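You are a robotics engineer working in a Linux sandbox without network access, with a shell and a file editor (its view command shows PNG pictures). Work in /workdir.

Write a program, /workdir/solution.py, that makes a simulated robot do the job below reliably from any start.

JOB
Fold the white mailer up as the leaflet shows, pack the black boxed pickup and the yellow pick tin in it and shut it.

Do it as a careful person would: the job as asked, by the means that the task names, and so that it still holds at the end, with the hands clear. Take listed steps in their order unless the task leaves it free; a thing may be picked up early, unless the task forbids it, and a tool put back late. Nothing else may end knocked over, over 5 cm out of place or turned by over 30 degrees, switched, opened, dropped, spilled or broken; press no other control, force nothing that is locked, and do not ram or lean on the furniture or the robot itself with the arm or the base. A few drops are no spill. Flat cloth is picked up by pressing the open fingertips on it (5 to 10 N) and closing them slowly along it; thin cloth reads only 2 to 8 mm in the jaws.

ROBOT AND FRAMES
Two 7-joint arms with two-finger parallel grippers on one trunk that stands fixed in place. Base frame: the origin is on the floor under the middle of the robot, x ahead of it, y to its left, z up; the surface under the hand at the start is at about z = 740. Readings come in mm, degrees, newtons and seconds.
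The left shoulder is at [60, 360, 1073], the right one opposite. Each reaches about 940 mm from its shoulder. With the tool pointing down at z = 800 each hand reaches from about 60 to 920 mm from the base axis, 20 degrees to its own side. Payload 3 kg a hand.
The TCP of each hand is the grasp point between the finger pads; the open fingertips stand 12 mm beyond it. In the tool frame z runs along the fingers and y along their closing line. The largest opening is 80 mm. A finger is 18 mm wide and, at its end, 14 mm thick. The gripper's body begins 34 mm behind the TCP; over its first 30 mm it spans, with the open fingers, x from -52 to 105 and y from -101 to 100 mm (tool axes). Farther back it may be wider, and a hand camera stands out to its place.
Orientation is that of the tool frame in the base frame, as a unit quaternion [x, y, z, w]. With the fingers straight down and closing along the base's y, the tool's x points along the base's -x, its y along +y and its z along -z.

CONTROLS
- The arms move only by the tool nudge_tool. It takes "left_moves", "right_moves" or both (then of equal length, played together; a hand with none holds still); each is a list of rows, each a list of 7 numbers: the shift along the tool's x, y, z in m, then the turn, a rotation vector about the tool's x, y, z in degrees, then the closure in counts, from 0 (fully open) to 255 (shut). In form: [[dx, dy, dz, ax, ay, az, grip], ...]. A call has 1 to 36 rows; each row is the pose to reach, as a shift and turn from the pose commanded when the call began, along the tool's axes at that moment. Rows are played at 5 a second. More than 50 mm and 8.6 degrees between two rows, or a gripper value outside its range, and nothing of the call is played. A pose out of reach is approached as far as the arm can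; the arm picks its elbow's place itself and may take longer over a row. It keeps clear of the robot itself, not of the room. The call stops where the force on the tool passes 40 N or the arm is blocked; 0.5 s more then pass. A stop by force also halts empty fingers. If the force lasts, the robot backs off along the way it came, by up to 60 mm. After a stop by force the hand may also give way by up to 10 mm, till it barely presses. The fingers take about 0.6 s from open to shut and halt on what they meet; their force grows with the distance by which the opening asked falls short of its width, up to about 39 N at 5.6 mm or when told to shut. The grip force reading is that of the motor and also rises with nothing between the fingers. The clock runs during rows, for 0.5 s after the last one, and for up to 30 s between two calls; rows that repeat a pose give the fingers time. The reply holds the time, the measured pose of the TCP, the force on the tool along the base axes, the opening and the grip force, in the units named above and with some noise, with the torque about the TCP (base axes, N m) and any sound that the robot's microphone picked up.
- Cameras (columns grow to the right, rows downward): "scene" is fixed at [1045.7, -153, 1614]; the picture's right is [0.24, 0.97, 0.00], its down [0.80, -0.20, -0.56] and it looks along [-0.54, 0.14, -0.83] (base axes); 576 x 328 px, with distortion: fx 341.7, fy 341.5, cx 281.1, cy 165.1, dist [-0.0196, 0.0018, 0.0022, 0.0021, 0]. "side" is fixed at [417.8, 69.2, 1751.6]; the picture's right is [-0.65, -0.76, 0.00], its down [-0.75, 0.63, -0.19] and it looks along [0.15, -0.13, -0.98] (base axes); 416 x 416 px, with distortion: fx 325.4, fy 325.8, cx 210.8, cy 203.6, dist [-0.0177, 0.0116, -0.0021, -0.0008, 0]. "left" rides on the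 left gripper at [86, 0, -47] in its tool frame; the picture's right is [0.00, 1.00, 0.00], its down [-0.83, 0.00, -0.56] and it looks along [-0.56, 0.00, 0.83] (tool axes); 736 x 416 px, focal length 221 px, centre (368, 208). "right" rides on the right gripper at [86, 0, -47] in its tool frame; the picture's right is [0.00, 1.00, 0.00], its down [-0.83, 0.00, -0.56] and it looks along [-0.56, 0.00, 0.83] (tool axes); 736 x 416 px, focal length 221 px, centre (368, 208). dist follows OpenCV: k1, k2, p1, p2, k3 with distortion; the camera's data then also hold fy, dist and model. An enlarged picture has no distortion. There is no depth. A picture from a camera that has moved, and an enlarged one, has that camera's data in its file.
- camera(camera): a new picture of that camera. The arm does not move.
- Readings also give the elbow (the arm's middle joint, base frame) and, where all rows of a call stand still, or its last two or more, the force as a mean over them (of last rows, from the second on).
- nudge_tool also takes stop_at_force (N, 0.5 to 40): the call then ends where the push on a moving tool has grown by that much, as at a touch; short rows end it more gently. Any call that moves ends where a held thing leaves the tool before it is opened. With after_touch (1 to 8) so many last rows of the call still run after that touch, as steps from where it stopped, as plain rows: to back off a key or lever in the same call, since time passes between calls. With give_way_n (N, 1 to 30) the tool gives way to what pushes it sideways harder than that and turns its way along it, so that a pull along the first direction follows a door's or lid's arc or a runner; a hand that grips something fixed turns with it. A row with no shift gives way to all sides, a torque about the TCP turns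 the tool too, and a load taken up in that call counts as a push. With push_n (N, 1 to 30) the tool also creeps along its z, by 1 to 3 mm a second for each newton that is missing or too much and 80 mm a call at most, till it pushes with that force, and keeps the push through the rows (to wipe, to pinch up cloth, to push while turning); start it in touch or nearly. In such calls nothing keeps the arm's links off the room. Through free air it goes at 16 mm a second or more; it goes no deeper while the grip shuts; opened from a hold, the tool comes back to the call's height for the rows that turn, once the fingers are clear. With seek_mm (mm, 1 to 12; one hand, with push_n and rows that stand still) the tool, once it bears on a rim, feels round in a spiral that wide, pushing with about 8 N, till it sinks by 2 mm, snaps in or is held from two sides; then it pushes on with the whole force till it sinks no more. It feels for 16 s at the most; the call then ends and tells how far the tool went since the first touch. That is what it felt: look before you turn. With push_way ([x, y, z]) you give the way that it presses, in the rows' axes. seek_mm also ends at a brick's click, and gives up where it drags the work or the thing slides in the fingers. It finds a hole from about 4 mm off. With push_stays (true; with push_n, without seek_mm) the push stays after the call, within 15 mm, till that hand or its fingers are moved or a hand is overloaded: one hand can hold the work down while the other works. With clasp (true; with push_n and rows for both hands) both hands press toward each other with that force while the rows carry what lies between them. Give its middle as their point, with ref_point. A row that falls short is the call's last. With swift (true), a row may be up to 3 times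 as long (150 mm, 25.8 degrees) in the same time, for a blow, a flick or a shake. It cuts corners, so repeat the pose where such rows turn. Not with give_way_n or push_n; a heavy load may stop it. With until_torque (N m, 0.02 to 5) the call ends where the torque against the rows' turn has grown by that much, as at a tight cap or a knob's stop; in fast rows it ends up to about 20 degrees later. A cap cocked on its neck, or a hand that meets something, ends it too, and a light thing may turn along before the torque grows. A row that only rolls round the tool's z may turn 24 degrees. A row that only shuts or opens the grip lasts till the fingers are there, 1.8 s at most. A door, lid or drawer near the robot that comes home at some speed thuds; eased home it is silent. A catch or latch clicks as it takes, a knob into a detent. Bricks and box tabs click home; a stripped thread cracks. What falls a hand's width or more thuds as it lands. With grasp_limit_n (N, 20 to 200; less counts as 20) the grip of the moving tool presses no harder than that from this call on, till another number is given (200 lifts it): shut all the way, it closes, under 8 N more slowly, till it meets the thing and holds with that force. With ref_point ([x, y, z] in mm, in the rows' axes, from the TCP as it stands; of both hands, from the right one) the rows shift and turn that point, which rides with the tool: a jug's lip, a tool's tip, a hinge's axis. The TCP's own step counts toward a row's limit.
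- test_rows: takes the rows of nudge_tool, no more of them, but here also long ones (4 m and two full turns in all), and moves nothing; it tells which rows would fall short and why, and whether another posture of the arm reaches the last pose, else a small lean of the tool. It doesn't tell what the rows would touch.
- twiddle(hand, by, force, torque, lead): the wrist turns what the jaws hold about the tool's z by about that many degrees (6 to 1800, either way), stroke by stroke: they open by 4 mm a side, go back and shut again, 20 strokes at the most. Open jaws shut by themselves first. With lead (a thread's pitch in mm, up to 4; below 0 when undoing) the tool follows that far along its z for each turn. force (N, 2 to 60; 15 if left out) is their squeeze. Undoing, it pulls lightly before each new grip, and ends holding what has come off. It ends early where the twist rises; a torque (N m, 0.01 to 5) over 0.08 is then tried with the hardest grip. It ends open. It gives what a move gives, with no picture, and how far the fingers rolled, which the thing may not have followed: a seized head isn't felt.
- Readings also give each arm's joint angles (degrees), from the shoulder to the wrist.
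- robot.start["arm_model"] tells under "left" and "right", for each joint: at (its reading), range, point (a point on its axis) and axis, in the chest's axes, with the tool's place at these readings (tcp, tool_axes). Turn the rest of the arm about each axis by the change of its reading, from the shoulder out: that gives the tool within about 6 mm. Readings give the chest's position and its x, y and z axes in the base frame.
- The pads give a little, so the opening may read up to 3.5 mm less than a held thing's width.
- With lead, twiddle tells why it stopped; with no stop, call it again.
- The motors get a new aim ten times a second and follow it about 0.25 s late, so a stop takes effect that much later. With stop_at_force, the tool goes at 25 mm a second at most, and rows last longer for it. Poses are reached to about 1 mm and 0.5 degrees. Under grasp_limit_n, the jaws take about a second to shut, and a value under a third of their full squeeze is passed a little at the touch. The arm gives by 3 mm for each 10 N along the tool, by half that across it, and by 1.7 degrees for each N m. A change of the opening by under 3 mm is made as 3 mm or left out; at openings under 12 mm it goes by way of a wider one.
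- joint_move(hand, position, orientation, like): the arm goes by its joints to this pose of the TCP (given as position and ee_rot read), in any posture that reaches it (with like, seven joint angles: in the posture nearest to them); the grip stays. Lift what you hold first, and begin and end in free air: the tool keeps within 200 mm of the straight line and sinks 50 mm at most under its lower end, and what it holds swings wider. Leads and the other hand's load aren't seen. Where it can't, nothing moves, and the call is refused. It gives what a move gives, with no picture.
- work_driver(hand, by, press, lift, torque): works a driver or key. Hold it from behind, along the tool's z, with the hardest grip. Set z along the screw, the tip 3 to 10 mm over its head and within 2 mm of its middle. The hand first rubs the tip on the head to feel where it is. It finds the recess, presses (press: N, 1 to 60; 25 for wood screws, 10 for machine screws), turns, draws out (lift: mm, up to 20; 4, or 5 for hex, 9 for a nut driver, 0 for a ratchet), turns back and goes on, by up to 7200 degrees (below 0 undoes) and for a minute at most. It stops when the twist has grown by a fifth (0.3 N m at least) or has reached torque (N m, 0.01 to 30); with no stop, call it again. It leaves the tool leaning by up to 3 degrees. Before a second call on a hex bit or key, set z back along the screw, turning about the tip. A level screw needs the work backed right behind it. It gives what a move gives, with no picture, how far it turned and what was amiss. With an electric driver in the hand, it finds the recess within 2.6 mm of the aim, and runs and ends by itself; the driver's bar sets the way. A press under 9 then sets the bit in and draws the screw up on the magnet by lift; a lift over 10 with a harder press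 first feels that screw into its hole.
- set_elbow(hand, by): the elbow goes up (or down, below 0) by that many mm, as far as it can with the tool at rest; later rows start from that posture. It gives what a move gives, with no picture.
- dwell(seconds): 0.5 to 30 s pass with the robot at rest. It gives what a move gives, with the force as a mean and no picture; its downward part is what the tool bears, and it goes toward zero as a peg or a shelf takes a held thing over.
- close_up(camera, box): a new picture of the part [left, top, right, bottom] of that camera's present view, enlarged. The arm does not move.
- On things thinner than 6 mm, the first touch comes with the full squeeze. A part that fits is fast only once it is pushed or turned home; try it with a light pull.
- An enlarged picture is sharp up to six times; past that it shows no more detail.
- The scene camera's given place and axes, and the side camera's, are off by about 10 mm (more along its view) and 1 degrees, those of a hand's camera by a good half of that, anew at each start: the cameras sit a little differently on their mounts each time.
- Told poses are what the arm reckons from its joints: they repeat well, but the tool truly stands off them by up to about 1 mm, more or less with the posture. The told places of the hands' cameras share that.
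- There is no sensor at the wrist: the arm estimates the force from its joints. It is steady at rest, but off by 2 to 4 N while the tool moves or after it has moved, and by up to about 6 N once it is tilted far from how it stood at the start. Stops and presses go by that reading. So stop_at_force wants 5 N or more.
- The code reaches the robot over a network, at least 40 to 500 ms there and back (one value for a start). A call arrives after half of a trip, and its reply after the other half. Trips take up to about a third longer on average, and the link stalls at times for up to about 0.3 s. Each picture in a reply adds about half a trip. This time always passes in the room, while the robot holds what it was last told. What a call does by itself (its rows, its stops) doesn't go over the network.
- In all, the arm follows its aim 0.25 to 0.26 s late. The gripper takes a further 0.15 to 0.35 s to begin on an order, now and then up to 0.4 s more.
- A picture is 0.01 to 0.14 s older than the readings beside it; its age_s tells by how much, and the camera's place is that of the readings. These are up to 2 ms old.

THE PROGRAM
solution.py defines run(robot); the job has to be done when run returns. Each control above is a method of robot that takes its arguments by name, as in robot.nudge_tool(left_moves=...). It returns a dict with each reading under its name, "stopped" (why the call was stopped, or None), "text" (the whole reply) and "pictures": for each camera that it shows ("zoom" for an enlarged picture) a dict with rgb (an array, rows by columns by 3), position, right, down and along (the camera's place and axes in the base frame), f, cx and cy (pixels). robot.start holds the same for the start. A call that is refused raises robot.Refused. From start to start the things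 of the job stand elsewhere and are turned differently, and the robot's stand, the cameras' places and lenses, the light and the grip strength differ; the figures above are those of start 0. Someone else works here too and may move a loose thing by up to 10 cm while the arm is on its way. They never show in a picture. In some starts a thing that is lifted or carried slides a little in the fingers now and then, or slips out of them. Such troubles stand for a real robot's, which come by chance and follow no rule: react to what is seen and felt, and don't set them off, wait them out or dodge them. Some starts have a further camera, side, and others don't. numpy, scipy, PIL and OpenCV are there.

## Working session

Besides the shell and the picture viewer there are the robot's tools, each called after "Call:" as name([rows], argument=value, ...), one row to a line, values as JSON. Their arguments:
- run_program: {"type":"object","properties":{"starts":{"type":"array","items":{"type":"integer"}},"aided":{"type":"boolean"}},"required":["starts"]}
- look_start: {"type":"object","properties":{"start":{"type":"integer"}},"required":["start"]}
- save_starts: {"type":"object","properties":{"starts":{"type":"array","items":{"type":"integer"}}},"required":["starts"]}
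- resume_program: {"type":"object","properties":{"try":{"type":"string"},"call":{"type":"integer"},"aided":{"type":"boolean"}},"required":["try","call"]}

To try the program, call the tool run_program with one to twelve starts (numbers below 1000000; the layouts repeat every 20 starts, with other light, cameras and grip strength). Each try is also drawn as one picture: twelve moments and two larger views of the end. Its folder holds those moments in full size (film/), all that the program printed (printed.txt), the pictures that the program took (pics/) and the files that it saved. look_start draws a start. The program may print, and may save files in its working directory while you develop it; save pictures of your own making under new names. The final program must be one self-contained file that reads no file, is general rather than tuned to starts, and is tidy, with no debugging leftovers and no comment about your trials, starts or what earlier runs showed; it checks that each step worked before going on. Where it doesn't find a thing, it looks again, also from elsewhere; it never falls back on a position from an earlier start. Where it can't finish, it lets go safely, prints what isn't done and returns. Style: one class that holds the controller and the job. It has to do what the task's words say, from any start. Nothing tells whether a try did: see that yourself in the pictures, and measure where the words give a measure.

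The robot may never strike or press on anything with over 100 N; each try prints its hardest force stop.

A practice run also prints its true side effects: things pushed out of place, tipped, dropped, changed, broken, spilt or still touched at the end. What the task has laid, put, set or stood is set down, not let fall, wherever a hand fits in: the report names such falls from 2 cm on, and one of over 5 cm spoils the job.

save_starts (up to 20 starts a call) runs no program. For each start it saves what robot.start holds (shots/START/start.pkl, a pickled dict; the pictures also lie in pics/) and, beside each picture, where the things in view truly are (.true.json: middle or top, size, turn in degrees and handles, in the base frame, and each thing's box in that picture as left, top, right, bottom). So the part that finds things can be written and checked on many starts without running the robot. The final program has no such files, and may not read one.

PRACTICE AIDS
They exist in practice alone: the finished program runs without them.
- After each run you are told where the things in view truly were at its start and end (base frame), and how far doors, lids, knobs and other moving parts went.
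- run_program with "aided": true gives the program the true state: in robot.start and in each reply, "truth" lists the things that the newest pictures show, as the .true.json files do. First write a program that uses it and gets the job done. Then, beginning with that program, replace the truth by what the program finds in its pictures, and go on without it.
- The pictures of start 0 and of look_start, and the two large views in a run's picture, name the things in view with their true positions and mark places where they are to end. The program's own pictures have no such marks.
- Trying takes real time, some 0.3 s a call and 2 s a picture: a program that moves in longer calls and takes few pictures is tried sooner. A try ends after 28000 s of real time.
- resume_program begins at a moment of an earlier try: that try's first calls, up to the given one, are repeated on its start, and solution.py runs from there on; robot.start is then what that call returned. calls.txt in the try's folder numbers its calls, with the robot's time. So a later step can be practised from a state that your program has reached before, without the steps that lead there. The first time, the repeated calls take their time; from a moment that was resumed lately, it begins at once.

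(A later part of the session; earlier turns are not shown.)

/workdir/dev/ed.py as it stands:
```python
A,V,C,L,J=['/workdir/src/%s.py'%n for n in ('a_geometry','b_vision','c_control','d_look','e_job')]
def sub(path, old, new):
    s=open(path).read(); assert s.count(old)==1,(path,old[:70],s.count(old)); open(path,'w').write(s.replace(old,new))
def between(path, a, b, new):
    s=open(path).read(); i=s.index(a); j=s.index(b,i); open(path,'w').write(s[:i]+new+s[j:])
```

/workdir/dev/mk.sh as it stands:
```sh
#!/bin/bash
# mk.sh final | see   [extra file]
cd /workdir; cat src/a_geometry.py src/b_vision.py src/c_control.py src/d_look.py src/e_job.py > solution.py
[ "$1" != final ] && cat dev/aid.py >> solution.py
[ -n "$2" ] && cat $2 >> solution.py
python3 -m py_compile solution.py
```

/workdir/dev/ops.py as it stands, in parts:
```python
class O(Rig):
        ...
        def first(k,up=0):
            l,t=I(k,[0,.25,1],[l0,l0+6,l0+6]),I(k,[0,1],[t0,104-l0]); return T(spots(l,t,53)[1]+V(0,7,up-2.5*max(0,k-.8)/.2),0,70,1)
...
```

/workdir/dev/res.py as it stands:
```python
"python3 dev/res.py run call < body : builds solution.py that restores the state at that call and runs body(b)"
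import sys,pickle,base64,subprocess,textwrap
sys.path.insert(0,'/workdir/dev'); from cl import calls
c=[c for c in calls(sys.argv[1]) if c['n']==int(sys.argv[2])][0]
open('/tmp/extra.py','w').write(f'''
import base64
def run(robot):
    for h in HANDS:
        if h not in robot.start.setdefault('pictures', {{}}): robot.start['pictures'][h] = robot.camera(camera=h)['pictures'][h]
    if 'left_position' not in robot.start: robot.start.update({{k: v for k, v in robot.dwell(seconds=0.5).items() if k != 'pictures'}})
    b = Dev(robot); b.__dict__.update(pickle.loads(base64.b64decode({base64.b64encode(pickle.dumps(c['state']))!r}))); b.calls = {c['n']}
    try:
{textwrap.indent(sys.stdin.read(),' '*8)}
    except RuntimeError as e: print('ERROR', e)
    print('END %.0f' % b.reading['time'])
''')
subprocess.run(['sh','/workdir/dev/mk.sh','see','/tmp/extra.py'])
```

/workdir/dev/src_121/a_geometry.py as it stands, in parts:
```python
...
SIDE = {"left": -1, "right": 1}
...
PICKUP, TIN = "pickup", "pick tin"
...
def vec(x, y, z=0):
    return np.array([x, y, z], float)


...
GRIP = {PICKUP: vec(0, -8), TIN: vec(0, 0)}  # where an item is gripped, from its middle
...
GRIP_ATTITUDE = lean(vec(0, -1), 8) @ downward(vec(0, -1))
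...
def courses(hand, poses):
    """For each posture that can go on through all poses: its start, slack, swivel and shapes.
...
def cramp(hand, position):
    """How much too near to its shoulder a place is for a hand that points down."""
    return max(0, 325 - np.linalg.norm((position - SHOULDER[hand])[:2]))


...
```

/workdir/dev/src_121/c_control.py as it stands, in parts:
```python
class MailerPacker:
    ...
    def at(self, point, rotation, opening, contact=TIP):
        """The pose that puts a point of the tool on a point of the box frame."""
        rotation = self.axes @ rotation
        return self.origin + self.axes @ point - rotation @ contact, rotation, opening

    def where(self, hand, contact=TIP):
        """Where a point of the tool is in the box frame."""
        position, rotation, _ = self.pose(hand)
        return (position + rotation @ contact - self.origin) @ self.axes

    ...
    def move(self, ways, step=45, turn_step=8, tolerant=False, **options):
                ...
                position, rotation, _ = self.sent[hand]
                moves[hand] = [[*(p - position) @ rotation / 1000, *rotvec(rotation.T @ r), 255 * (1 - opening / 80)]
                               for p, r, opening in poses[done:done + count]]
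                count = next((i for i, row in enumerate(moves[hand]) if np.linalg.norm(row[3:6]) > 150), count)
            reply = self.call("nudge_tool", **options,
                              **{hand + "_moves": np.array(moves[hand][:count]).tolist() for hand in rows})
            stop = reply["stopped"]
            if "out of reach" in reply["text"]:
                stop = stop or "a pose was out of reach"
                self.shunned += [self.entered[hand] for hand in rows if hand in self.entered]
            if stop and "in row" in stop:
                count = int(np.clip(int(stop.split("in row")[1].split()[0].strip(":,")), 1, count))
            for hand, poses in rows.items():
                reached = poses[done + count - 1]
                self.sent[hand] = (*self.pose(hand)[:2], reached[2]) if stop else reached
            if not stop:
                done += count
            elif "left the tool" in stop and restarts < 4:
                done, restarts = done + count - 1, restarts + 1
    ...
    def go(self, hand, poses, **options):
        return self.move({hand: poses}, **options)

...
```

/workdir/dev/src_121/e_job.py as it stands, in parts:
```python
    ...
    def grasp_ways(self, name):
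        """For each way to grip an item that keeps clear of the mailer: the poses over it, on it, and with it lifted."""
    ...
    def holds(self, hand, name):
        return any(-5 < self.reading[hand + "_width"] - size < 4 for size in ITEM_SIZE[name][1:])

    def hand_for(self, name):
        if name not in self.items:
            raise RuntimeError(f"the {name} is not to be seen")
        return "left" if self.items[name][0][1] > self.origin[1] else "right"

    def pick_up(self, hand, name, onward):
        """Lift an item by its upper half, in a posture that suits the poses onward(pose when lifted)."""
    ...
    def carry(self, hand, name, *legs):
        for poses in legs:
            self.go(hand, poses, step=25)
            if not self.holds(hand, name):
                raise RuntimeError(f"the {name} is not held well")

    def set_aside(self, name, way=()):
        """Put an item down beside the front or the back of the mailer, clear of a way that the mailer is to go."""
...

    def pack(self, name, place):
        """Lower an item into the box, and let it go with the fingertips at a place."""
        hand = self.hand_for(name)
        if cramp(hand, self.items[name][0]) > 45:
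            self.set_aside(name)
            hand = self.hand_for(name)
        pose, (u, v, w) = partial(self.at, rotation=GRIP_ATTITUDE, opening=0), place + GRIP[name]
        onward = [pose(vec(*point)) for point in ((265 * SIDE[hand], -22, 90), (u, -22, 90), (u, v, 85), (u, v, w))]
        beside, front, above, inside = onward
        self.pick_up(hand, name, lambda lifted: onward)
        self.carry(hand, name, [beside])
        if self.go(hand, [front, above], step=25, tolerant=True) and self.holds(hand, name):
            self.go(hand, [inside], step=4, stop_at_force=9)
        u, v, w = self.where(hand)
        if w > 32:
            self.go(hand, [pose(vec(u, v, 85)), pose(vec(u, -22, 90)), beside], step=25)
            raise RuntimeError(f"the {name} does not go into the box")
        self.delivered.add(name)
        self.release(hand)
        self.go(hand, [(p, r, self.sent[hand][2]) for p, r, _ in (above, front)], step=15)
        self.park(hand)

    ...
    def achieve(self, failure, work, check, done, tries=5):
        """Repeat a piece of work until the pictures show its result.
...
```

```bash
cd /workdir && export PYTHONPATH=dev:$PYTHONPATH && python3 - <<'E'
from ed import *
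between(J,"    def pack(self, name, place):","        self.delivered.add(name)",'''    def way_in(self, name, place):
        """The poses that carry an item from beside the box, past the lid's wings, down to a place inside."""
        (u, v, w), side = place + GRIP[name], SIDE[self.hand_for(name)]
        points = (265 * side, -22, 90), (u, -22, 90), (u, v, 85), (u, v, w)
        return [self.at(vec(*point), GRIP_ATTITUDE, 0) for point in points]

    def pack(self, name, place):
        """Lower an item into the box and let it go.  One that lies awkwardly for the arm is moved first."""
        hand, onward = self.hand_for(name), self.way_in(name, place)
        slacks = [course[1] for way in self.grasp_ways(name) for course in courses(hand, way + onward)]
        if max(slacks, default=0) < 10 or cramp(hand, self.items[name][0]) > 45:
            self.set_aside(name)
            hand, onward = self.hand_for(name), self.way_in(name, place)
        beside, front, above, inside = onward
        self.pick_up(hand, name, lambda lifted: onward)
        self.carry(hand, name, [beside])
        if self.go(hand, [front, above], step=25, tolerant=True) and self.holds(hand, name):
            self.go(hand, [inside], step=4, stop_at_force=9)
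        u, v, w = self.where(hand)
        if w > 32:
            back = [self.at(point, GRIP_ATTITUDE, 0) for point in (vec(u, v, 85), vec(u, -22, 90))]
            self.go(hand, back + [beside], step=25)
            raise RuntimeError(f"the {name} does not go into the box")
''')
sub(C,'''                stop = stop or "a pose was out of reach"
                self.shunned +=''','''                stop = stop or "a pose was out of reach"
            if "out of reach" in reply["text"] or "robot's body" in reply["text"]:
                self.shunned +=''')
E
grep -n "def way_in" -A34 src/e_job.py; grep -n "out of reach" -B2 -A4 src/c_control.py | sed -n 8,30p; cat dev/aid.py | head -120
```

```text
523:    def way_in(self, name, place):
524-        """The poses that carry an item from beside the box, past the lid's wings, down to a place inside."""
525-        (u, v, w), side = place + GRIP[name], SIDE[self.hand_for(name)]
526-        points = (265 * side, -22, 90), (u, -22, 90), (u, v, 85), (u, v, w)
527-        return [self.at(vec(*point), GRIP_ATTITUDE, 0) for point in points]
528-
529-    def pack(self, name, place):
530-        """Lower an item into the box and let it go.  One that lies awkwardly for the arm is moved first."""
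531-        hand, onward = self.hand_for(name), self.way_in(name, place)
532-        slacks = [course[1] for way in self.grasp_ways(name) for course in courses(hand, way + onward)]
533-        if max(slacks, default=0) < 10 or cramp(hand, self.items[name][0]) > 45:
534-            self.set_aside(name)
535-            hand, onward = self.hand_for(name), self.way_in(name, place)
536-        beside, front, above, inside = onward
537-        self.pick_up(hand, name, lambda lifted: onward)
538-        self.carry(hand, name, [beside])
539-        if self.go(hand, [front, above], step=25, tolerant=True) and self.holds(hand, name):
540-            self.go(hand, [inside], step=4, stop_at_force=9)
541-        u, v, w = self.where(hand)
542-        if w > 32:
543-            back = [self.at(point, GRIP_ATTITUDE, 0) for point in (vec(u, v, 85), vec(u, -22, 90))]
544-            self.go(hand, back + [beside], step=25)
545-            raise RuntimeError(f"the {name} does not go into the box")
546-        self.delivered.add(name)
547-        self.release(hand)
548-        self.go(hand, [(p, r, self.sent[hand][2]) for p, r, _ in (above, front)], step=15)
549-        self.park(hand)
550-
551-    def check_packing(self, name):
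552-        """An item is packed if two signs agree: it was let go in the box, it shows inside, it has left the table."""
553-        self.look()
554-        signs = (name in self.delivered) + self.lies_inside(name)
555-        if signs == 1:
556-            self.find_items()
557-            signs += name not in self.items
--
113-                              **{hand + "_moves": np.array(moves[hand][:count]).tolist() for hand in rows})
114-            stop = reply["stopped"]
115:            if "out of reach" in reply["text"]:
116:                stop = stop or "a pose was out of reach"
117:            if "out of reach" in reply["text"] or "robot's body" in reply["text"]:
118-                self.shunned += [self.entered[hand] for hand in rows if hand in self.entered]
119-            if stop and "in row" in stop:
120-                count = int(np.clip(int(stop.split("in row")[1].split()[0].strip(":,")), 1, count))
121-            for hand, poses in rows.items():


# ======================= practice layer (not part of the final program)
import pickle, time, builtins
np.set_printoptions(precision=1, suppress=True, linewidth=170)
DRY = False
def print(*a):
    with open('log.txt', 'a') as f: f.write(' '.join(str(x) for x in a) + '\n')
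def short(k): return k if k == 'lid' else ''.join(w[0] for w in k.split()).upper()
def brief(A, ref): return ' '.join('%s=%.0f' % (short(k), v) for k, v in A.items() if abs(v - ref.get(k, 0)) > 2.5)
TRUE = {'black boxed pickup': PICKUP, 'yellow pick tin': TIN}
class Dev(MailerPacker):
    op = ''
    def __init__(s, robot):
        s.T = {}; s.A = dict.fromkeys(HINGES, 0.); s.piv = {}; s.fresh = set(); s.n = 0; s.shown = {}; s.calls = 0; s.hinges = ()
        super().__init__(robot); s.take(robot.start)
    def take(s, r):
        for t in r.get('truth') or []:
            k = t['name'].replace('white mailer ', ''); s.T[k] = t; s.fresh.add(k)
            if 'now' in t and k in s.A: s.A[k] = t['now']; s.piv[k] = t['pivot']
    def call(s, control, **kw):
        r = super().call(control, **kw); s.take(r); s.calls += 1
        if not DRY:
            with open('calls.pkl', 'ab') as f: pickle.dump(dict(n=s.calls, op=s.op, control=control, kw=kw, reply={k: v for k, v in r.items() if k != 'pictures'}, state={k: v for k, v in s.__dict__.items() if k in KEEP}), f)
        if r.get('stopped') and 'as much as' not in r['stopped'] and 'left the tool' not in r['stopped']: print('  STOP', s.calls, r['stopped'][11:80].replace('the force on the tool passed its limit at', ''))
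        for l in r['text'].splitlines():
            if 'heard' in l: print('  ' + l[:60])
            if 'out of reach' in l: print('  SHORT', s.calls, l[:260])
        return r
    def side_views(s, *a, **k):
        v = super().side_views(*a, **k)
        if not DRY and s.T: s.call('camera', camera='scene')
        return v
    def lookout(s, *a):
        super().lookout(*a); s.piv = {}; s.fresh = set()
    def truth(s):
        t = s.T['white mailer']; c = vec(*t['centre'][:2], TABLE); yaw = t['yaw']; T = panel_frames(s.A); A = [vec(0, 0)]; B = [c]
        for k, p in s.piv.items():
            par, d, e, _ = PANELS[k]
            if 'wing' not in k and (par == 'base' or par in s.piv): A.append(T[par][0] @ (d * e + vec(0, -83.5 * ('front ear' in k) + 83.5 * ('back ear' in k), CARD / 2)) + T[par][1]); B.append(p)
        if len(A) > 5 and t['tilt'] < 2:
            A = np.array(A) @ [1, 1j, 0]; B = np.array(B) @ [1, 1j, 0]; z = np.vdot(A - A.mean(), B - B.mean()); z /= abs(z); o = B.mean() - z * A.mean()
            c = vec(o.real, o.imag, TABLE); yaw = np.degrees(np.angle(z))
        return c, yaw
    def save(s, kind, views, **more):
        s.n += 1; keep = ('hand', 'position', 'axes', 'f', 'centre', 'tool')
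        V = [{**{k: v[k] for k in keep}, 'png': cv2.imencode('.png', v['rgb'])[1]} for v in views]
        pickle.dump(dict(kind=kind, views=V, state={k: getattr(s, k) for k in KEEP}, true=s.T and (*s.truth(), dict(s.A)), T=s.T, fresh=s.fresh, time=s.reading['time'], **more), open('look%03d.pkl' % s.n, 'wb'))
    def survey(s):
        if not DRY: return super().survey()
        s.overview(275); s.origin, s.yaw = s.truth(); s.side_views(); x = card_points(s.angles, s.origin, s.axes)[:, 0]; import os; s.near, s.far = x.min() + 8, x.max() + float(os.environ.get('FAR', 5)); s.locate_items([], list(ITEM_SIZE))
    def fit(s, views, hinges):
        if DRY: s.angles = {k: np.float64(v) for k, v in s.angles.items()}; s.yaw = np.float64(s.yaw); return True
        s.save('fit', views, hinges=hinges); s.saved = True; return super().fit(views, hinges)
    saved = False
    def adopt(s, views, state, *least):
        if not s.saved: s.save('adopt', views, result=state)
        s.saved = False; ok = super().adopt(views, state, *least); note = ' q%.2f' % outline_support(views, state) + ('' if ok else ' BAD')
        if s.T:
            c, yaw = s.truth(); e = state[:2] - c[:2]
            if np.abs(e).max() > 2.2 or abs(state[2] - yaw) > 1.2: note += ' ERR %s %.1f' % (e, state[2] - yaw)
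            note += ''.join(' %s:%.0f!' % (short(k), s.A[k]) for k in s.A if k in s.fresh and abs(s.A[k] - s.angles[k]) > 4)
        print('  >%d %.0f,%.0f,%.0f' % (s.n, *s.origin[:2], s.yaw), brief(s.angles, s.shown) + note); s.shown = {k: v if abs(v - s.shown.get(k, 0)) > 2.5 else s.shown.get(k, 0) for k, v in s.angles.items()}
        return ok
    def true_item(s, k): t = s.T[k]; return vec(*t['centre'][:2], TABLE), t['yaw']
    def locate_items(s, views, names):
        if DRY: s.items.update({name: s.true_item(k) for k, name in TRUE.items() if name in names}); return
        s.save('items', views, names=names); super().locate_items(views, names); out = []
        for k, name in TRUE.items():
            if name not in names: continue
            if name not in s.items: out.append(name + ' MISSING')
            elif k in s.T: out.append('%s err %s %.0f' % (name, (s.items[name][0] - s.true_item(k)[0])[:2], ((s.items[name][1] - s.T[k]['yaw'] + 90) % 180 - 90) * (name == PICKUP)))
            else: out.append('%s %s' % (name, s.items[name][0][:2]))
        print('  items%d' % s.n, *out)
    def shows_inside(s, view, name):
        if DRY: return True
        s.save('inside', [view]); r = super().shows_inside(view, name); print('  inside%d' % s.n, name, r); return r
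    def measure_table(s, views):
        was = s.near, s.far; s.save('table', views); super().measure_table(views); t = s.T.get('mailer leaflet')
        print('  table %.0f..%.0f (card %.0f..%.0f)' % (s.near, s.far, *was), t and [(vec(*t['centre'][:2]) + turn(UP, t['yaw']) @ vec(k * 210, -96))[:2] for k in (-1, 1)])
    def route(s, hand, joints, opening, away, reversible=False):
        r = super().route(hand, joints, opening, away, reversible)
        if r[0] > 6 and not reversible: print('  ROUTE', hand, '%.0f' % r[0], s.where(hand))
        return r
    def check_rows(s, rows, pressing):
        super().check_rows(rows, pressing)
        if DRY:
            q = {h: s.joints(h) for h in HANDS}; worst = np.array([200., 200, 200, 200])
            for i in range(len(next(iter(rows.values())))):
                for h in rows: q[h] = track(h, q[h], *rows[h][i][:2])
                if i % 3 == 0: worst = np.minimum(worst, [forearm_gap(*[arm_shape(h, q[h]) for h in HANDS]), min(joint_slack(q[h]) for h in rows), min(s.leaflet_gap(*rows[h][i][:2]) for h in rows), min(box_distance(hand_boxes(rows[h][i][2]), (s.item_points() - rows[h][i][0]) @ rows[h][i][1]) for h in rows) + 99 * (s.op in ('pack', 'set_aside'))])
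            if (worst < [25, 3, -12, 3]).any(): print('  TIGHT', s.op, h, 'fore %.0f joint %.0f leaflet %.0f item %.0f' % tuple(worst))
    def latch_wall(s, hand):
        go = s.go; out = []
        def told(h, poses, **k):
            r = go(h, poses, **k); out.append('w%.0f/F%.0f/z%.0f' % (s.reading[h + '_width'], s.lift_force(h), s.where(h)[2]) + ('/%.0f' % s.A[side_wall(hand)[1]] if s.T else '') + '*' * s.clicks)
            if DRY: s.clicks = 2; s.reading[h + "_position"] = s.reading[h + "_position"] + 8 * UP
            return r
        s.go = told
        try: super().latch_wall(hand)
        finally:
            del s.go
            if not DRY: print('    latch', *out[1:11])
KEEP = ('berth', 'origin', 'yaw', 'angles', 'mount', 'near', 'far', 'items', 'tabs', 'packed', 'support')
_make_view = make_view
def make_view(picture, *a): return {} if DRY else {**_make_view(picture, *a), 'rgb': picture['rgb']}
def logged(name):
    def f(s, *a):
        s.op = name; print('#%d' % s.calls, name, *[x for x in a if isinstance(x, str)], *([a[0][-1][0][:2]] if name in ('slide', 'drag') else [])); return getattr(MailerPacker, name)(s, *a)
    setattr(Dev, name, f)
for name in 'set_aside draw_back drag slide curl crease_front_wall fold_back_wall fold_front_wall fold_ear roll_wall pack fold_wing shut'.split(): logged(name)
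def run(robot):
    b = Dev(robot); b.run(); print('END %.0f s cpu %.0f' % (b.reading['time'], time.process_time()))
```

```bash
cd /workdir && export PYTHONPATH=dev:$PYTHONPATH && python3 - <<'E'
from ed import *
sub(C,'''            stop = reply["stopped"]
            if "out of reach" in reply["text"]:
                stop = stop or "a pose was out of reach"
            if "out of reach" in reply["text"] or "robot's body" in reply["text"]:
''','''            short = "out of reach" in reply["text"]
            stop = reply["stopped"] or ("a pose was out of reach" if short else None)
            if short or "robot's body" in reply["text"]:
''')
E
python3 dev/res.py 121_start138 430 <<'E'
for name, place in ((PICKUP, vec(-28, 3, 21.5)), (TIN, vec(26, -3, 24))):
    b.achieve(f"the {name} is not in the box", partial(b.pack, name, place), partial(b.check_packing, name), lambda slack: name in b.packed, tries=6)
E
sed -n 428,432p runs/121_start138/calls.txt | cut -c1-150
```

```text
428 1236.7 s dwell
429 1237.0 s camera
430 1237.5 s camera
431 1244.7 s joint_move
432 1248.1 s nudge_tool
```

Call:
resume_program(try="121_start138", call=429, aided=true)

```text
start 138: the program ran to its end; ended at 1543 s after 146 calls; force stops 0; side effects: none; picture: runs/122_start138/film.png
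truly, at the start (base frame, mm): white mailer middle [327.0, -69.0, 741.0], turned -102.0 degrees; black boxed pickup middle [364.0, 270.0, 749.0], turned -23.0 degrees; white mailer inside top [331.0, -70.0, 743.0], turned -102.0 degrees; yellow pick tin middle [400.0, -388.0, 748.0], turned -109.0 degrees; white mailer right lid wing middle [468.0, -201.0, 741.0], turned to 0.0 degrees (shut 90.0, open 0.0); white mailer left lid wing middle [510.0, -8.0, 741.0], turned to 0.0 degrees (shut 90.0, open 0.0); white mailer right back ear middle [384.0, -193.0, 741.0], turned to 0.0 degrees (shut 90.0, open 0.0); white mailer left back ear middle [431.0, 19.0, 741.0], turned to 0.0 degrees (shut 90.0, open 0.0); white mailer left inner wall middle [366.0, 109.0, 741.0], turned to 0.0 degrees (shut 90.0, open 0.0); white mailer left wall top middle [359.0, 78.0, 741.0], turned to 0.0 degrees (shut 90.0, open 0.0); white mailer tuck flap middle [565.0, -121.0, 741.0], turned to -0.0 degrees (shut 90.0, open 0.0); mailer leaflet middle [739.0, -80.0, 873.0], turned -84.0 degrees; white mailer lid middle [489.0, -105.0, 741.0], turned to -0.0 degrees (shut 90.0, open 0.0); white mailer left outer wall middle [352.0, 46.0, 741.0], turned to -0.0 degrees (shut 90.0, open 0.0); white mailer right inner wall middle [288.0, -248.0, 741.0], turned to 0.0 degrees (shut 90.0, open 0.0); white mailer right wall top middle [295.0, -217.0, 741.0], turned to 0.0 degrees (shut 90.0, open 0.0)
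truly, at the end (base frame, mm): white mailer middle [443.0, -41.0, 741.0], turned -87.0 degrees; black boxed pickup middle [446.0, -13.0, 752.0], turned 3.0 degrees; white mailer inside top [447.0, -41.0, 743.0], turned -87.0 degrees; yellow pick tin middle [442.0, -68.0, 751.0], turned 87.0 degrees; white mailer tuck flap middle [488.0, -39.0, 929.0], turned to 22.1 degrees (shut 90.0, open 0.0); white mailer lid middle [498.0, -38.0, 853.0], turned to 0.3 degrees (shut 90.0, open 0.0); white mailer left lid wing middle [493.0, 60.0, 853.0], turned to 0.3 degrees (shut 90.0, open 0.0); white mailer right lid wing middle [502.0, -137.0, 853.0], turned to 0.5 degrees (shut 90.0, open 0.0); white mailer left wall top middle [439.0, 44.0, 801.0], turned to 87.9 degrees (shut 90.0, open 0.0); white mailer right wall top middle [447.0, -126.0, 801.0], turned to 88.1 degrees (shut 90.0, open 0.0); white mailer front wall middle [389.0, -43.0, 771.0], turned to 90.0 degrees (shut 90.0, open 0.0); white mailer left inner wall middle [440.0, 40.0, 772.0], turned to 91.4 degrees (shut 90.0, open 0.0); white mailer left outer wall middle [439.0, 47.0, 771.0], turned to 89.5 degrees (shut 90.0, open 0.0); white mailer left front ear middle [409.0, 43.0, 770.0], turned to 89.5 degrees (shut 90.0, open 0.0); white mailer back wall middle [497.0, -39.0, 771.0], turned to 89.5 degrees (shut 90.0, open 0.0); white mailer left back ear middle [470.0, 45.0, 770.0], turned to 89.5 degrees (shut 90.0, open 0.0)
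truly, parts that move: white mailer right lid wing turns from 90 (shut) to 0 (open) degrees: 0 at the start, 0 to 0.5 on the way, 0.5 at the end; white mailer left lid wing turns from 90 (shut) to 0 (open) degrees: 0 at the start, 0 to 0.3 on the way, 0.3 at the end; white mailer right back ear turns from 90 (shut) to 0 (open) degrees: 0 at the start, -24.3 to 142.9 on the way, 89.5 at the end; white mailer left back ear turns from 90 (shut) to 0 (open) degrees: 0 at the start, -24.3 to 144.7 on the way, 89.5 at the end; white mailer left inner wall turns from 90 (shut) to 0 (open) degrees: 0 at the start, 0 to 136.8 on the way, 91.4 at the end; white mailer left wall top turns from 90 (shut) to 0 (open) degrees: 0 at the start, -5.6 to 89.2 on the way, 87.9 at the end; white mailer tuck flap turns from 90 (shut) to 0 (open) degrees: -0 at the start, -0 to 45.3 on the way, 22.1 at the end; white mailer lid turns from 90 (shut) to 0 (open) degrees: -0 at the start, -0 to 13.9 on the way, 0.3 at the end
```

```bash
cd /workdir && ls runs | tail -3 && cat runs/122_start138/log.txt | cut -c1-170 && grep -n "short" src/c_control.py && grep -n "def way_in" src/e_job.py
```

```text
121_start136
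121_start138
122_start138
#430 pack pickup
Interrupted: the pickup is not to be seen
  >1 443,-42,-87 FW=90 BW=90 TF=22 LFE=90 LBE=86 LOW=88 LWT=90 LIW=89 RFE=89 RBE=87 ROW=90 RWT=90 RIW=88 q0.85 ERR [20.2 -0.3] 0.1
  inside2 pickup False
  inside3 pickup False
  items4 pickup err [-1.7 -0.2] 0 pick tin err [ 6.3 -1.2] -0
  items5 pickup err [-1.7 -0.2] 0 pick tin err [5.3 0.8] -0
#453 pack pickup
#453 set_aside pickup
  items6 pickup err [ 0.3 -1.2] 0
  items7 pickup err [-0.7 -1.2] 0 pick tin err [6.3 1.8] -0
  items8 pickup err [-0.7 -0.2] 0
  >9 443,-42,-87  q0.84
  inside10 pickup True
  items11 pick tin err [6.3 0.6] -0
#508 pack pick tin
  items12 pick tin err [ 0.3 -1.4] -0
Interrupted: the pick tin is not held well
  >13 443,-42,-87 LBE=83 q0.87 RIW:91!
  inside14 pick tin False
  inside15 pick tin False
  items16 pick tin err [5.3 1.6] 0
  items17 pick tin err [6.3 1.6] 0
#546 pack pick tin
  items18 pick tin err [-0.7 -0.4] 0
  >19 443,-42,-87  q0.86 RIW:91!
  inside20 pick tin True
END 1543
114:            short = "out of reach" in reply["text"]
115:            stop = reply["stopped"] or ("a pose was out of reach" if short else None)
116:            if short or "robot's body" in reply["text"]:
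523:    def way_in(self, name, place):
```

```bash
cd /workdir && export PYTHONPATH=dev:$PYTHONPATH && cat dev/dryall.sh && FAR=40 sh dev/dryall.sh 2>&1 | tail -60 | cut -c1-170
```

```text
cd /workdir; sh dev/mk.sh see && (N=${N:-8} timeout 560 python3 dev/dry.py 0 1 2 3 4 5 6 7 8 9 > /tmp/d1.txt & N=${N:-8} timeout 560 python3 dev/dry.py 10 11 12 13 14 15 16 17 18 19 > /tmp/d2.txt; wait; cat /tmp/d1.txt /tmp/d2.txt | grep -v '#.* slide' | awk '/^[0-9]/{printf "\n%s %s",$1,$4;next}{$1=$1;printf " |%s",$0}')

0 cpu=18
1 cpu=20
2 cpu=19
3 cpu=25
4 cpu=29
5 cpu=19
6 cpu=19
7 cpu=19
8 cpu=19
9 cpu=18
10 cpu=26 |ROUTE right 7 [ 64.3 -38.4 30.6]
11 cpu=21
12 cpu=28
13 cpu=21
14 cpu=26 |ROUTE right 7 [ 43.6 -38.4 30.7]
15 cpu=19
16 cpu=25 |ROUTE right 7 [ 55. -38.5 30.3]
17 cpu=18
18 cpu=25 |TIGHT slide left fore 156 joint 3 leaflet 200 item 44 |TIGHT slide left fore 125 joint 3 leaflet 61 item 53
19 cpu=25
```

```bash
cd /workdir && export PYTHONPATH=dev:$PYTHONPATH && sh dev/mk.sh final && cp -r src dev/src_123 && cp solution.py dev/final_123.py && python3 -m py_compile solution.py && wc solution.py && awk 'length>120' solution.py | wc -l; grep -nE "open\(|pickle|truth|print\(|import " solution.py; grep -n "^class " solution.py; cat src/b_vision.py
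```

```text
 1839 12078 97592 solution.py
0
11:from functools import lru_cache, partial
13:import cv2
14:import numpy as np
15:from numpy import interp
16:from scipy.spatial.transform import Rotation
1779:                print(f"Interrupted: {error}")
1831:            print(f"Not done: {error}; the mailer is not packed and shut.")
1835:                print(f"The hands are not clear: {further}.")
630:class MailerPacker:
# ---------------------------------------------------------------- pictures

CAMERA_AXES = np.array([[0, 1, 0], [-0.827, 0, -0.562], [-0.562, 0, 0.827]])
OUTLINES = [np.array([vec(u, v, CARD / 2) for u, v in panel[3]]) for panel in PANELS.values()]
PANEL_MAP = np.full((600, 600), 255, np.uint8)  # the flat mailer at 1 mm a cell, with its middle at 300
for number, corners in enumerate(OUTLINES):
    cv2.fillPoly(PANEL_MAP, [np.round(corners[:, :2] + 300).astype(np.int32)], number)


def project(view, points):
    rays = (points - view["position"]) @ view["axes"].T
    return view["centre"] - 0.5 + view["f"] * rays[..., :2] / np.maximum(rays[..., 2:], 1)


def rays_through(view, pixels):
    return (pixels + 0.5 - view["centre"]) / view["f"] @ view["axes"][:2] + view["axes"][2]


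def sample(image, pixels, outside=0.0):
    """An image's values at a table of pixels."""
    return cv2.remap(image, pixels.astype(np.float32), None, cv2.INTER_LINEAR, borderValue=outside)


def make_view(picture, hand, tool_axes, near, far):
    """A hand camera's data, and maps from 0 to 1 of what its picture shows.

    The fingers count as 0.5, and so does what is pale outside the free table from x = near to far.
    """
    view = {"hand": hand, "tool": tool_axes, "position": np.array(picture["position"], float), "f": picture["f"],
            "axes": np.array([picture[key] for key in ("right", "down", "along")], float),
            "centre": np.array([picture["cx"], picture["cy"]])}
    rgb = cv2.GaussianBlur(picture["rgb"].astype(np.float32), (0, 0), 0.7) + 4
    red, green, blue = cv2.split(rgb)
    rays = rays_through(view, np.dstack(np.indices(red.shape)[::-1]))
    x = view["position"][0] + (view["position"][2] - TABLE) * rays[..., 0] / np.maximum(-rays[..., 2], 0.01)
    clear, hue = rays @ tool_axes @ vec(1, 0, 1.33) > 0, np.log(blue / red)
    wooden = clear & (hue > -1.25) & (hue < -0.72)
    wood = np.median(rgb[wooden], 0) if wooden.any() else vec(160, 108, 63)
    tint, light = (hue - np.log(wood[2] / wood[0])) / 0.4, red / wood[0]
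    pale = np.clip(tint, 0, 1)
    yellow = np.clip(np.log(green / blue * wood[2] / wood[1]) / 0.4, 0, 1) * (green / wood[1] > 0.9 * light)
    dark = np.maximum(np.clip((0.45 - light) / 0.15, 0, 1), pale * np.clip((0.85 - light) / 0.2, 0, 1))
    label = np.clip((tint - 0.9) / 0.2, 0, 1) * cv2.dilate(dark, np.ones((13, 13)))
    card = np.minimum(pale * np.clip((light - 0.2) / 0.15, 0, 1), np.where((near < x) & (x < far - 10), 1, 0.5))
    maps = {"clear": np.ones_like(red), "light": light, "shade": -np.log(light) / 2, "card": card,
            TIN: yellow * (light > 0.3),
            PICKUP: cv2.morphologyEx(np.maximum(dark, label), cv2.MORPH_CLOSE, np.ones((5, 5)))}
    view.update({name: np.where(clear, image, 0.5).astype(np.float32) for name, image in maps.items()})
    white = green + blue - red * np.float32((wood[1] + wood[2]) / wood[0])
    view["slope"] = np.dstack(np.gradient(white)[::-1]) * (4 / cv2.GaussianBlur(red, (0, 0), 4))[..., None]
    return view


def remount(view, error):
    """A view corrected for its camera's shift and turn on the mount."""
    tool = view["tool"]
    return {**view, "position": view["position"] + tool @ error[:3], "axes": view["axes"] @ turn(tool @ error[3:], 1).T}


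def grid(centre, radius, step):
    line = np.arange(-(radius // step), radius // step + 1) * step
    return centre + np.array([vec(x, y) for x in line for y in line if np.hypot(x, y) <= radius])


def best_place(views, key, on, off, places, yaws):
    """(contrast, position, yaw) where a map is highest at the dots `on` and lowest at the dots `off`."""
    def mean(dots):
        return np.mean([sample(view[key], project(view, places[:, None] + dots), 0.5).mean(1) for view in views], 0)

    options = []
    for yaw in yaws:
        contrast = mean(on @ turn(UP, yaw).T) - mean(off @ turn(UP, yaw).T)
        options.append((contrast.max(), places[contrast.argmax()], yaw))
    return max(options, key=lambda option: option[0])


def silhouette(view, frames):
    """The pixels that the mailer covers."""
    mask = np.zeros(view["card"].shape, np.uint8)
    for outline, rotation, shift in zip(OUTLINES, *frames):
        cv2.fillPoly(mask, [np.round(16 * project(view, outline @ rotation.T + shift)).astype(np.int32)], 1, shift=4)
    return mask > 0


def first_hits(view, frames, pixels):
    """The panel that each pixel shows and its depth, which is infinite beside the mailer."""
    start = np.einsum("pji,pj->pi", frames[0], view["position"] - frames[1])[:, None]
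    ways = rays_through(view, pixels) @ frames[0]
    depth = (CARD * (start[..., 2] > CARD / 2) - start[..., 2]) / (ways[..., 2] + 1e-9)
    cells = np.clip(start[..., :2] + depth[..., None] * ways[..., :2] + 300.5, 0, 599).astype(int)
    depth[(PANEL_MAP[cells[..., 1], cells[..., 0]] != np.arange(len(PANELS))[:, None]) | (depth < 0)] = np.inf
    return depth.argmin(0), depth.min(0)


def edge_marks(view, frames, reach):
    """The card's edges that a view should show, and how much the picture looks like an edge across each.

    Gives their points on the flat mailer, their panels, pixels and outward normals, whether
    they are on the mailer's outline, and the likeness at whole pixels from -reach to reach.
    """
    faces = frames[0][RIM_PANEL, :, 2]
    facing = np.sign(np.sum(faces * (view["position"] - place(frames, RIM, RIM_PANEL)), 1))
    points = RIM + facing[:, None] * UP * CARD / 2
    pixels, ahead = (project(view, place(frames, p, RIM_PANEL)) for p in (points, points + np.cross(UP, RIM_NORMAL)))
    along = unit(ahead - pixels + 1e-9)
    normals = along[:, ::-1] * [-1, 1] * facing[:, None]
    (own, depth), (other, beyond) = (first_hits(view, frames, pixels + shift * normals) for shift in (-2.5, 2.5))
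    outline = np.isinf(beyond)
    behind = view["position"] + np.minimum(beyond, 1e4)[:, None] * rays_through(view, pixels + 2.5 * normals)
    step = np.abs(np.sum(faces * (behind - place(frames, points, RIM_PANEL)), 1)) > 8
    ridge = np.abs(np.sum(faces * frames[0][other, :, 2], 1)) < 0.7
    seen = ((own == RIM_PANEL) & np.isfinite(depth) & (outline | step | ridge)
            & (sample(view["clear"], pixels[None])[0] == 1))
    marks = [values[seen] for values in (points, RIM_PANEL, pixels, normals, outline)]
    if not seen.any():
        return *marks, np.zeros((0, 2 * reach + 1))
    across = pixels[seen, None] + np.arange(-reach, reach + 1)[:, None] * normals[seen, None]
    slope = np.mean([sample(view["slope"], across + shift * along[seen, None]) for shift in (-2, 0, 2)], 0)
    fall = -np.sum(slope * normals[seen, None], 2)
    on_pale = ~outline[seen, None] | (sample(view["card"], across[:, -1:] + 2 * normals[seen, None]) > 0.25)
    return *marks, np.maximum(fall, -0.6 * fall * on_pale)


def mailer_scene(views, state):
    """The views and panel frames for a state: x, y, yaw, the hinges' angles and both cameras' mount errors."""
    mounts = dict(zip(HANDS, state[-12:].reshape(2, 6)))
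    frames = stacked_frames(dict(zip(HINGES, state[3:])), vec(*state[:2], TABLE), turn(UP, state[2]))
    return [remount(view, mounts[view["hand"]]) for view in views], frames


def likeness(views, state):
    """How well a state explains the pictures, by the card's area and by its edges."""
    views, frames = mailer_scene(views, state)
    return sum((view["card"][silhouette(view, frames)] - 0.5).sum() * (340 / view["f"]) ** 2
               + 25 * (np.minimum(edge_marks(view, frames, 2)[-1].max(1) / 0.3, 1) - 0.45).sum() for view in views)


def scan_hinges(views, state, indices):
    """The state with these of its angles changed, by any amount, to suit the pictures."""
    def best(candidates):
        return max(candidates, key=lambda c: likeness(views, c) - 1.5 * np.abs(c - state).sum())

    chosen = np.isin(np.arange(len(state)), indices)
    found = best([np.where(chosen, share * state, state) for share in np.arange(0, 1.15, 0.1)])
    for changes in (np.arange(-120, 121, 5), np.arange(-12, 13, 3)):
        for index in indices:
            low = -3 if "top" in HINGES[index - 3] else -25
            found = best([found + change * (np.arange(len(state)) == index) for change in changes
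                          if change == 0 or low < found[index] + change < 125])
    return found


def fit_edges(views, state, spread, reaches):
    """Move a state, as far as its spread allows, until the model's edges lie on the pictures' edges."""
    free, prior = np.flatnonzero(spread), state
    for reach in reaches:
        seen, frames = mailer_scene(views, state)
        marks = [edge_marks(view, frames, reach) for view in seen]
        outline, profiles = (np.concatenate([mark[i] for mark in marks]) for i in (4, 5))
        offsets = np.arange(-reach, reach + 1)
        peaks = np.argmax(profiles * np.exp(-(offsets / reach) ** 2), 1)
        around = profiles ** 2 * (np.abs(offsets - offsets[peaks, None]) <= 1)
        misses = around @ offsets / (around.sum(1) + 1e-9)
        trust = np.clip(np.sqrt(around.max(1)) / 0.3, 0, 1) ** 2 * np.where(outline, 0.4, 0.12)

        def shifts(change):
            seen, frames = mailer_scene(views, state + change)
            return np.concatenate([np.sum((project(view, place(frames, points, panels)) - pixels) * normals, 1)
                                   for view, (points, panels, pixels, normals, *_) in zip(seen, marks)])

        jacobian = np.column_stack([shifts(0.1 * change) / 0.1 for change in np.eye(len(state))[free]])
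        step = np.zeros(len(free))
        for scale in np.geomspace(reach, max(0.8, reach / 6), 6):
            weights = trust / (1 + ((jacobian @ step - misses) / scale) ** 2) * min(1, 1.5 / scale) ** 2
            step = np.linalg.solve(jacobian.T * weights @ jacobian + np.diag(spread[free] ** -2.0),
                                   jacobian.T * weights @ misses + (prior - state)[free] / spread[free] ** 2)
        state = state + step @ np.eye(len(state))[free]
    return state


def search_mailer(views, state, radius, step, twists):
    """The state shifted and turned to where the mailer, folded as it is, best suits the pictures' colours."""
    views, frames = mailer_scene(views, state)
    ring = RIM + 14 * RIM_NORMAL
    free = np.all([np.isinf(first_hits(view, frames, project(view, place(frames, ring, RIM_PANEL)))[1])
                   for view in views], 0)
    frames = mailer_scene([], np.r_[0, 0, 0, state[3:]])[1]
    on, off = place(frames, INNER, INNER_PANEL)[::5], place(frames, ring, RIM_PANEL)[free][::2]
    _, origin, yaw = best_place(views, "card", on, off, grid(vec(*state[:2]), radius, step), state[2] + twists)
    return np.r_[origin[:2], yaw, state[3:]]


def fit_mailer(views, state, hinges=(), calibrate=False):
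    """The state that fits the pictures; the named hinges may be far from where it has them."""
    heights = place(mailer_scene([], state)[1], RIM, RIM_PANEL)[:, 2] - TABLE
    raised = [heights[RIM_PANEL == i].max() > 8 and "top" not in name for i, name in enumerate(HINGES, 1)]
    named = np.array([name in hinges for name in HINGES])
    spread = np.r_[20, 20, 8, np.where(named, 12, 6 * np.array(raised)),
                   calibrate * np.tile([4, 4, 6, 0.6, 0.6, 0.6], 2)]
    if not hinges:
        return fit_edges(views, state, spread, (16, 10, 6, 3, 3))
    state = fit_edges(views, state, spread * (np.arange(len(state)) < 3), (12, 6))
    return fit_edges(views, scan_hinges(views, state, 3 + np.flatnonzero(named)), spread, (8, 5, 3, 3))


def outline_support(views, state):
    """The share of the mailer's outline that the worst of the views confirms."""
    views, frames = mailer_scene(views, state)
    marks = [edge_marks(view, frames, 2)[-2:] for view in views]
    return min(np.sum(profiles[outline].max(1) > 0.15) / max(outline.sum(), 30) for outline, profiles in marks)


def sharp_places(views, frames, places):
    """Which of some rows of places beside the mailer are seen, and which lie on a sharp edge across x in all views."""
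    seen, smooth = [], []
    for view in views:
        covered = cv2.dilate(silhouette(view, frames).astype(np.uint8), np.ones((11, 11)))
        ends = [project(view, places + vec(shift, 0)) for shift in (-6, 6)]
        light, card = ([sample(view[key], pixels) for pixels in ends] for key in ("light", "card"))
        seen.append(np.all([sample(view["clear"] - covered, pixels) == 1 for pixels in ends], 0))
        smooth.append(seen[-1] & (np.abs(light[0] - light[1]) < 0.1 * (light[0] + light[1]))
                      & (np.abs(card[0] - card[1]) < 0.4))
    return np.any(seen, 0), np.any(seen, 0) & ~np.any(smooth, 0)


def spot_item(view, name, places):
    """(contrast, position, yaw) of what looks most like an item, by its colour."""
    outline, top = item_outline(name), ITEM_SIZE[name][2] * UP
    on, off = np.vstack([0.8 * outline[::2], 0.5 * outline[::3]]) + top, outline + 14 * unit(outline) + top / 2
    return best_place([view], name, on, off, places, range(0, 180, 15) if name == PICKUP else [0])


def trace_item(view, name, position, yaw):
    """(position, yaw) of an item from its outline, near a rough place.  The pickup is darker than any shadow."""
    length, width, height = ITEM_SIZE[name]
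    points = np.vstack([item_outline(name), item_outline(name) + height * UP])
    pixels = project(view, points @ turn(UP, yaw).T + position).astype(np.float32)
    hull = cv2.convexHull(pixels)
    rim = points[[cv2.pointPolygonTest(hull, pixel, True) < 0.3 for pixel in pixels.tolist()]]
    on, off = (np.vstack([rim * (1 + sense * margin * vec(2 / length, 2 / width)) for margin in (1, 3, 5)])
               for sense in (-1, 1))
    key, yaws = ("shade", yaw + np.arange(-21, 22, 1.5)) if name == PICKUP else (name, [0])
    return best_place([view], key, on, off, grid(position, 32, 1), yaws)[1:]
```

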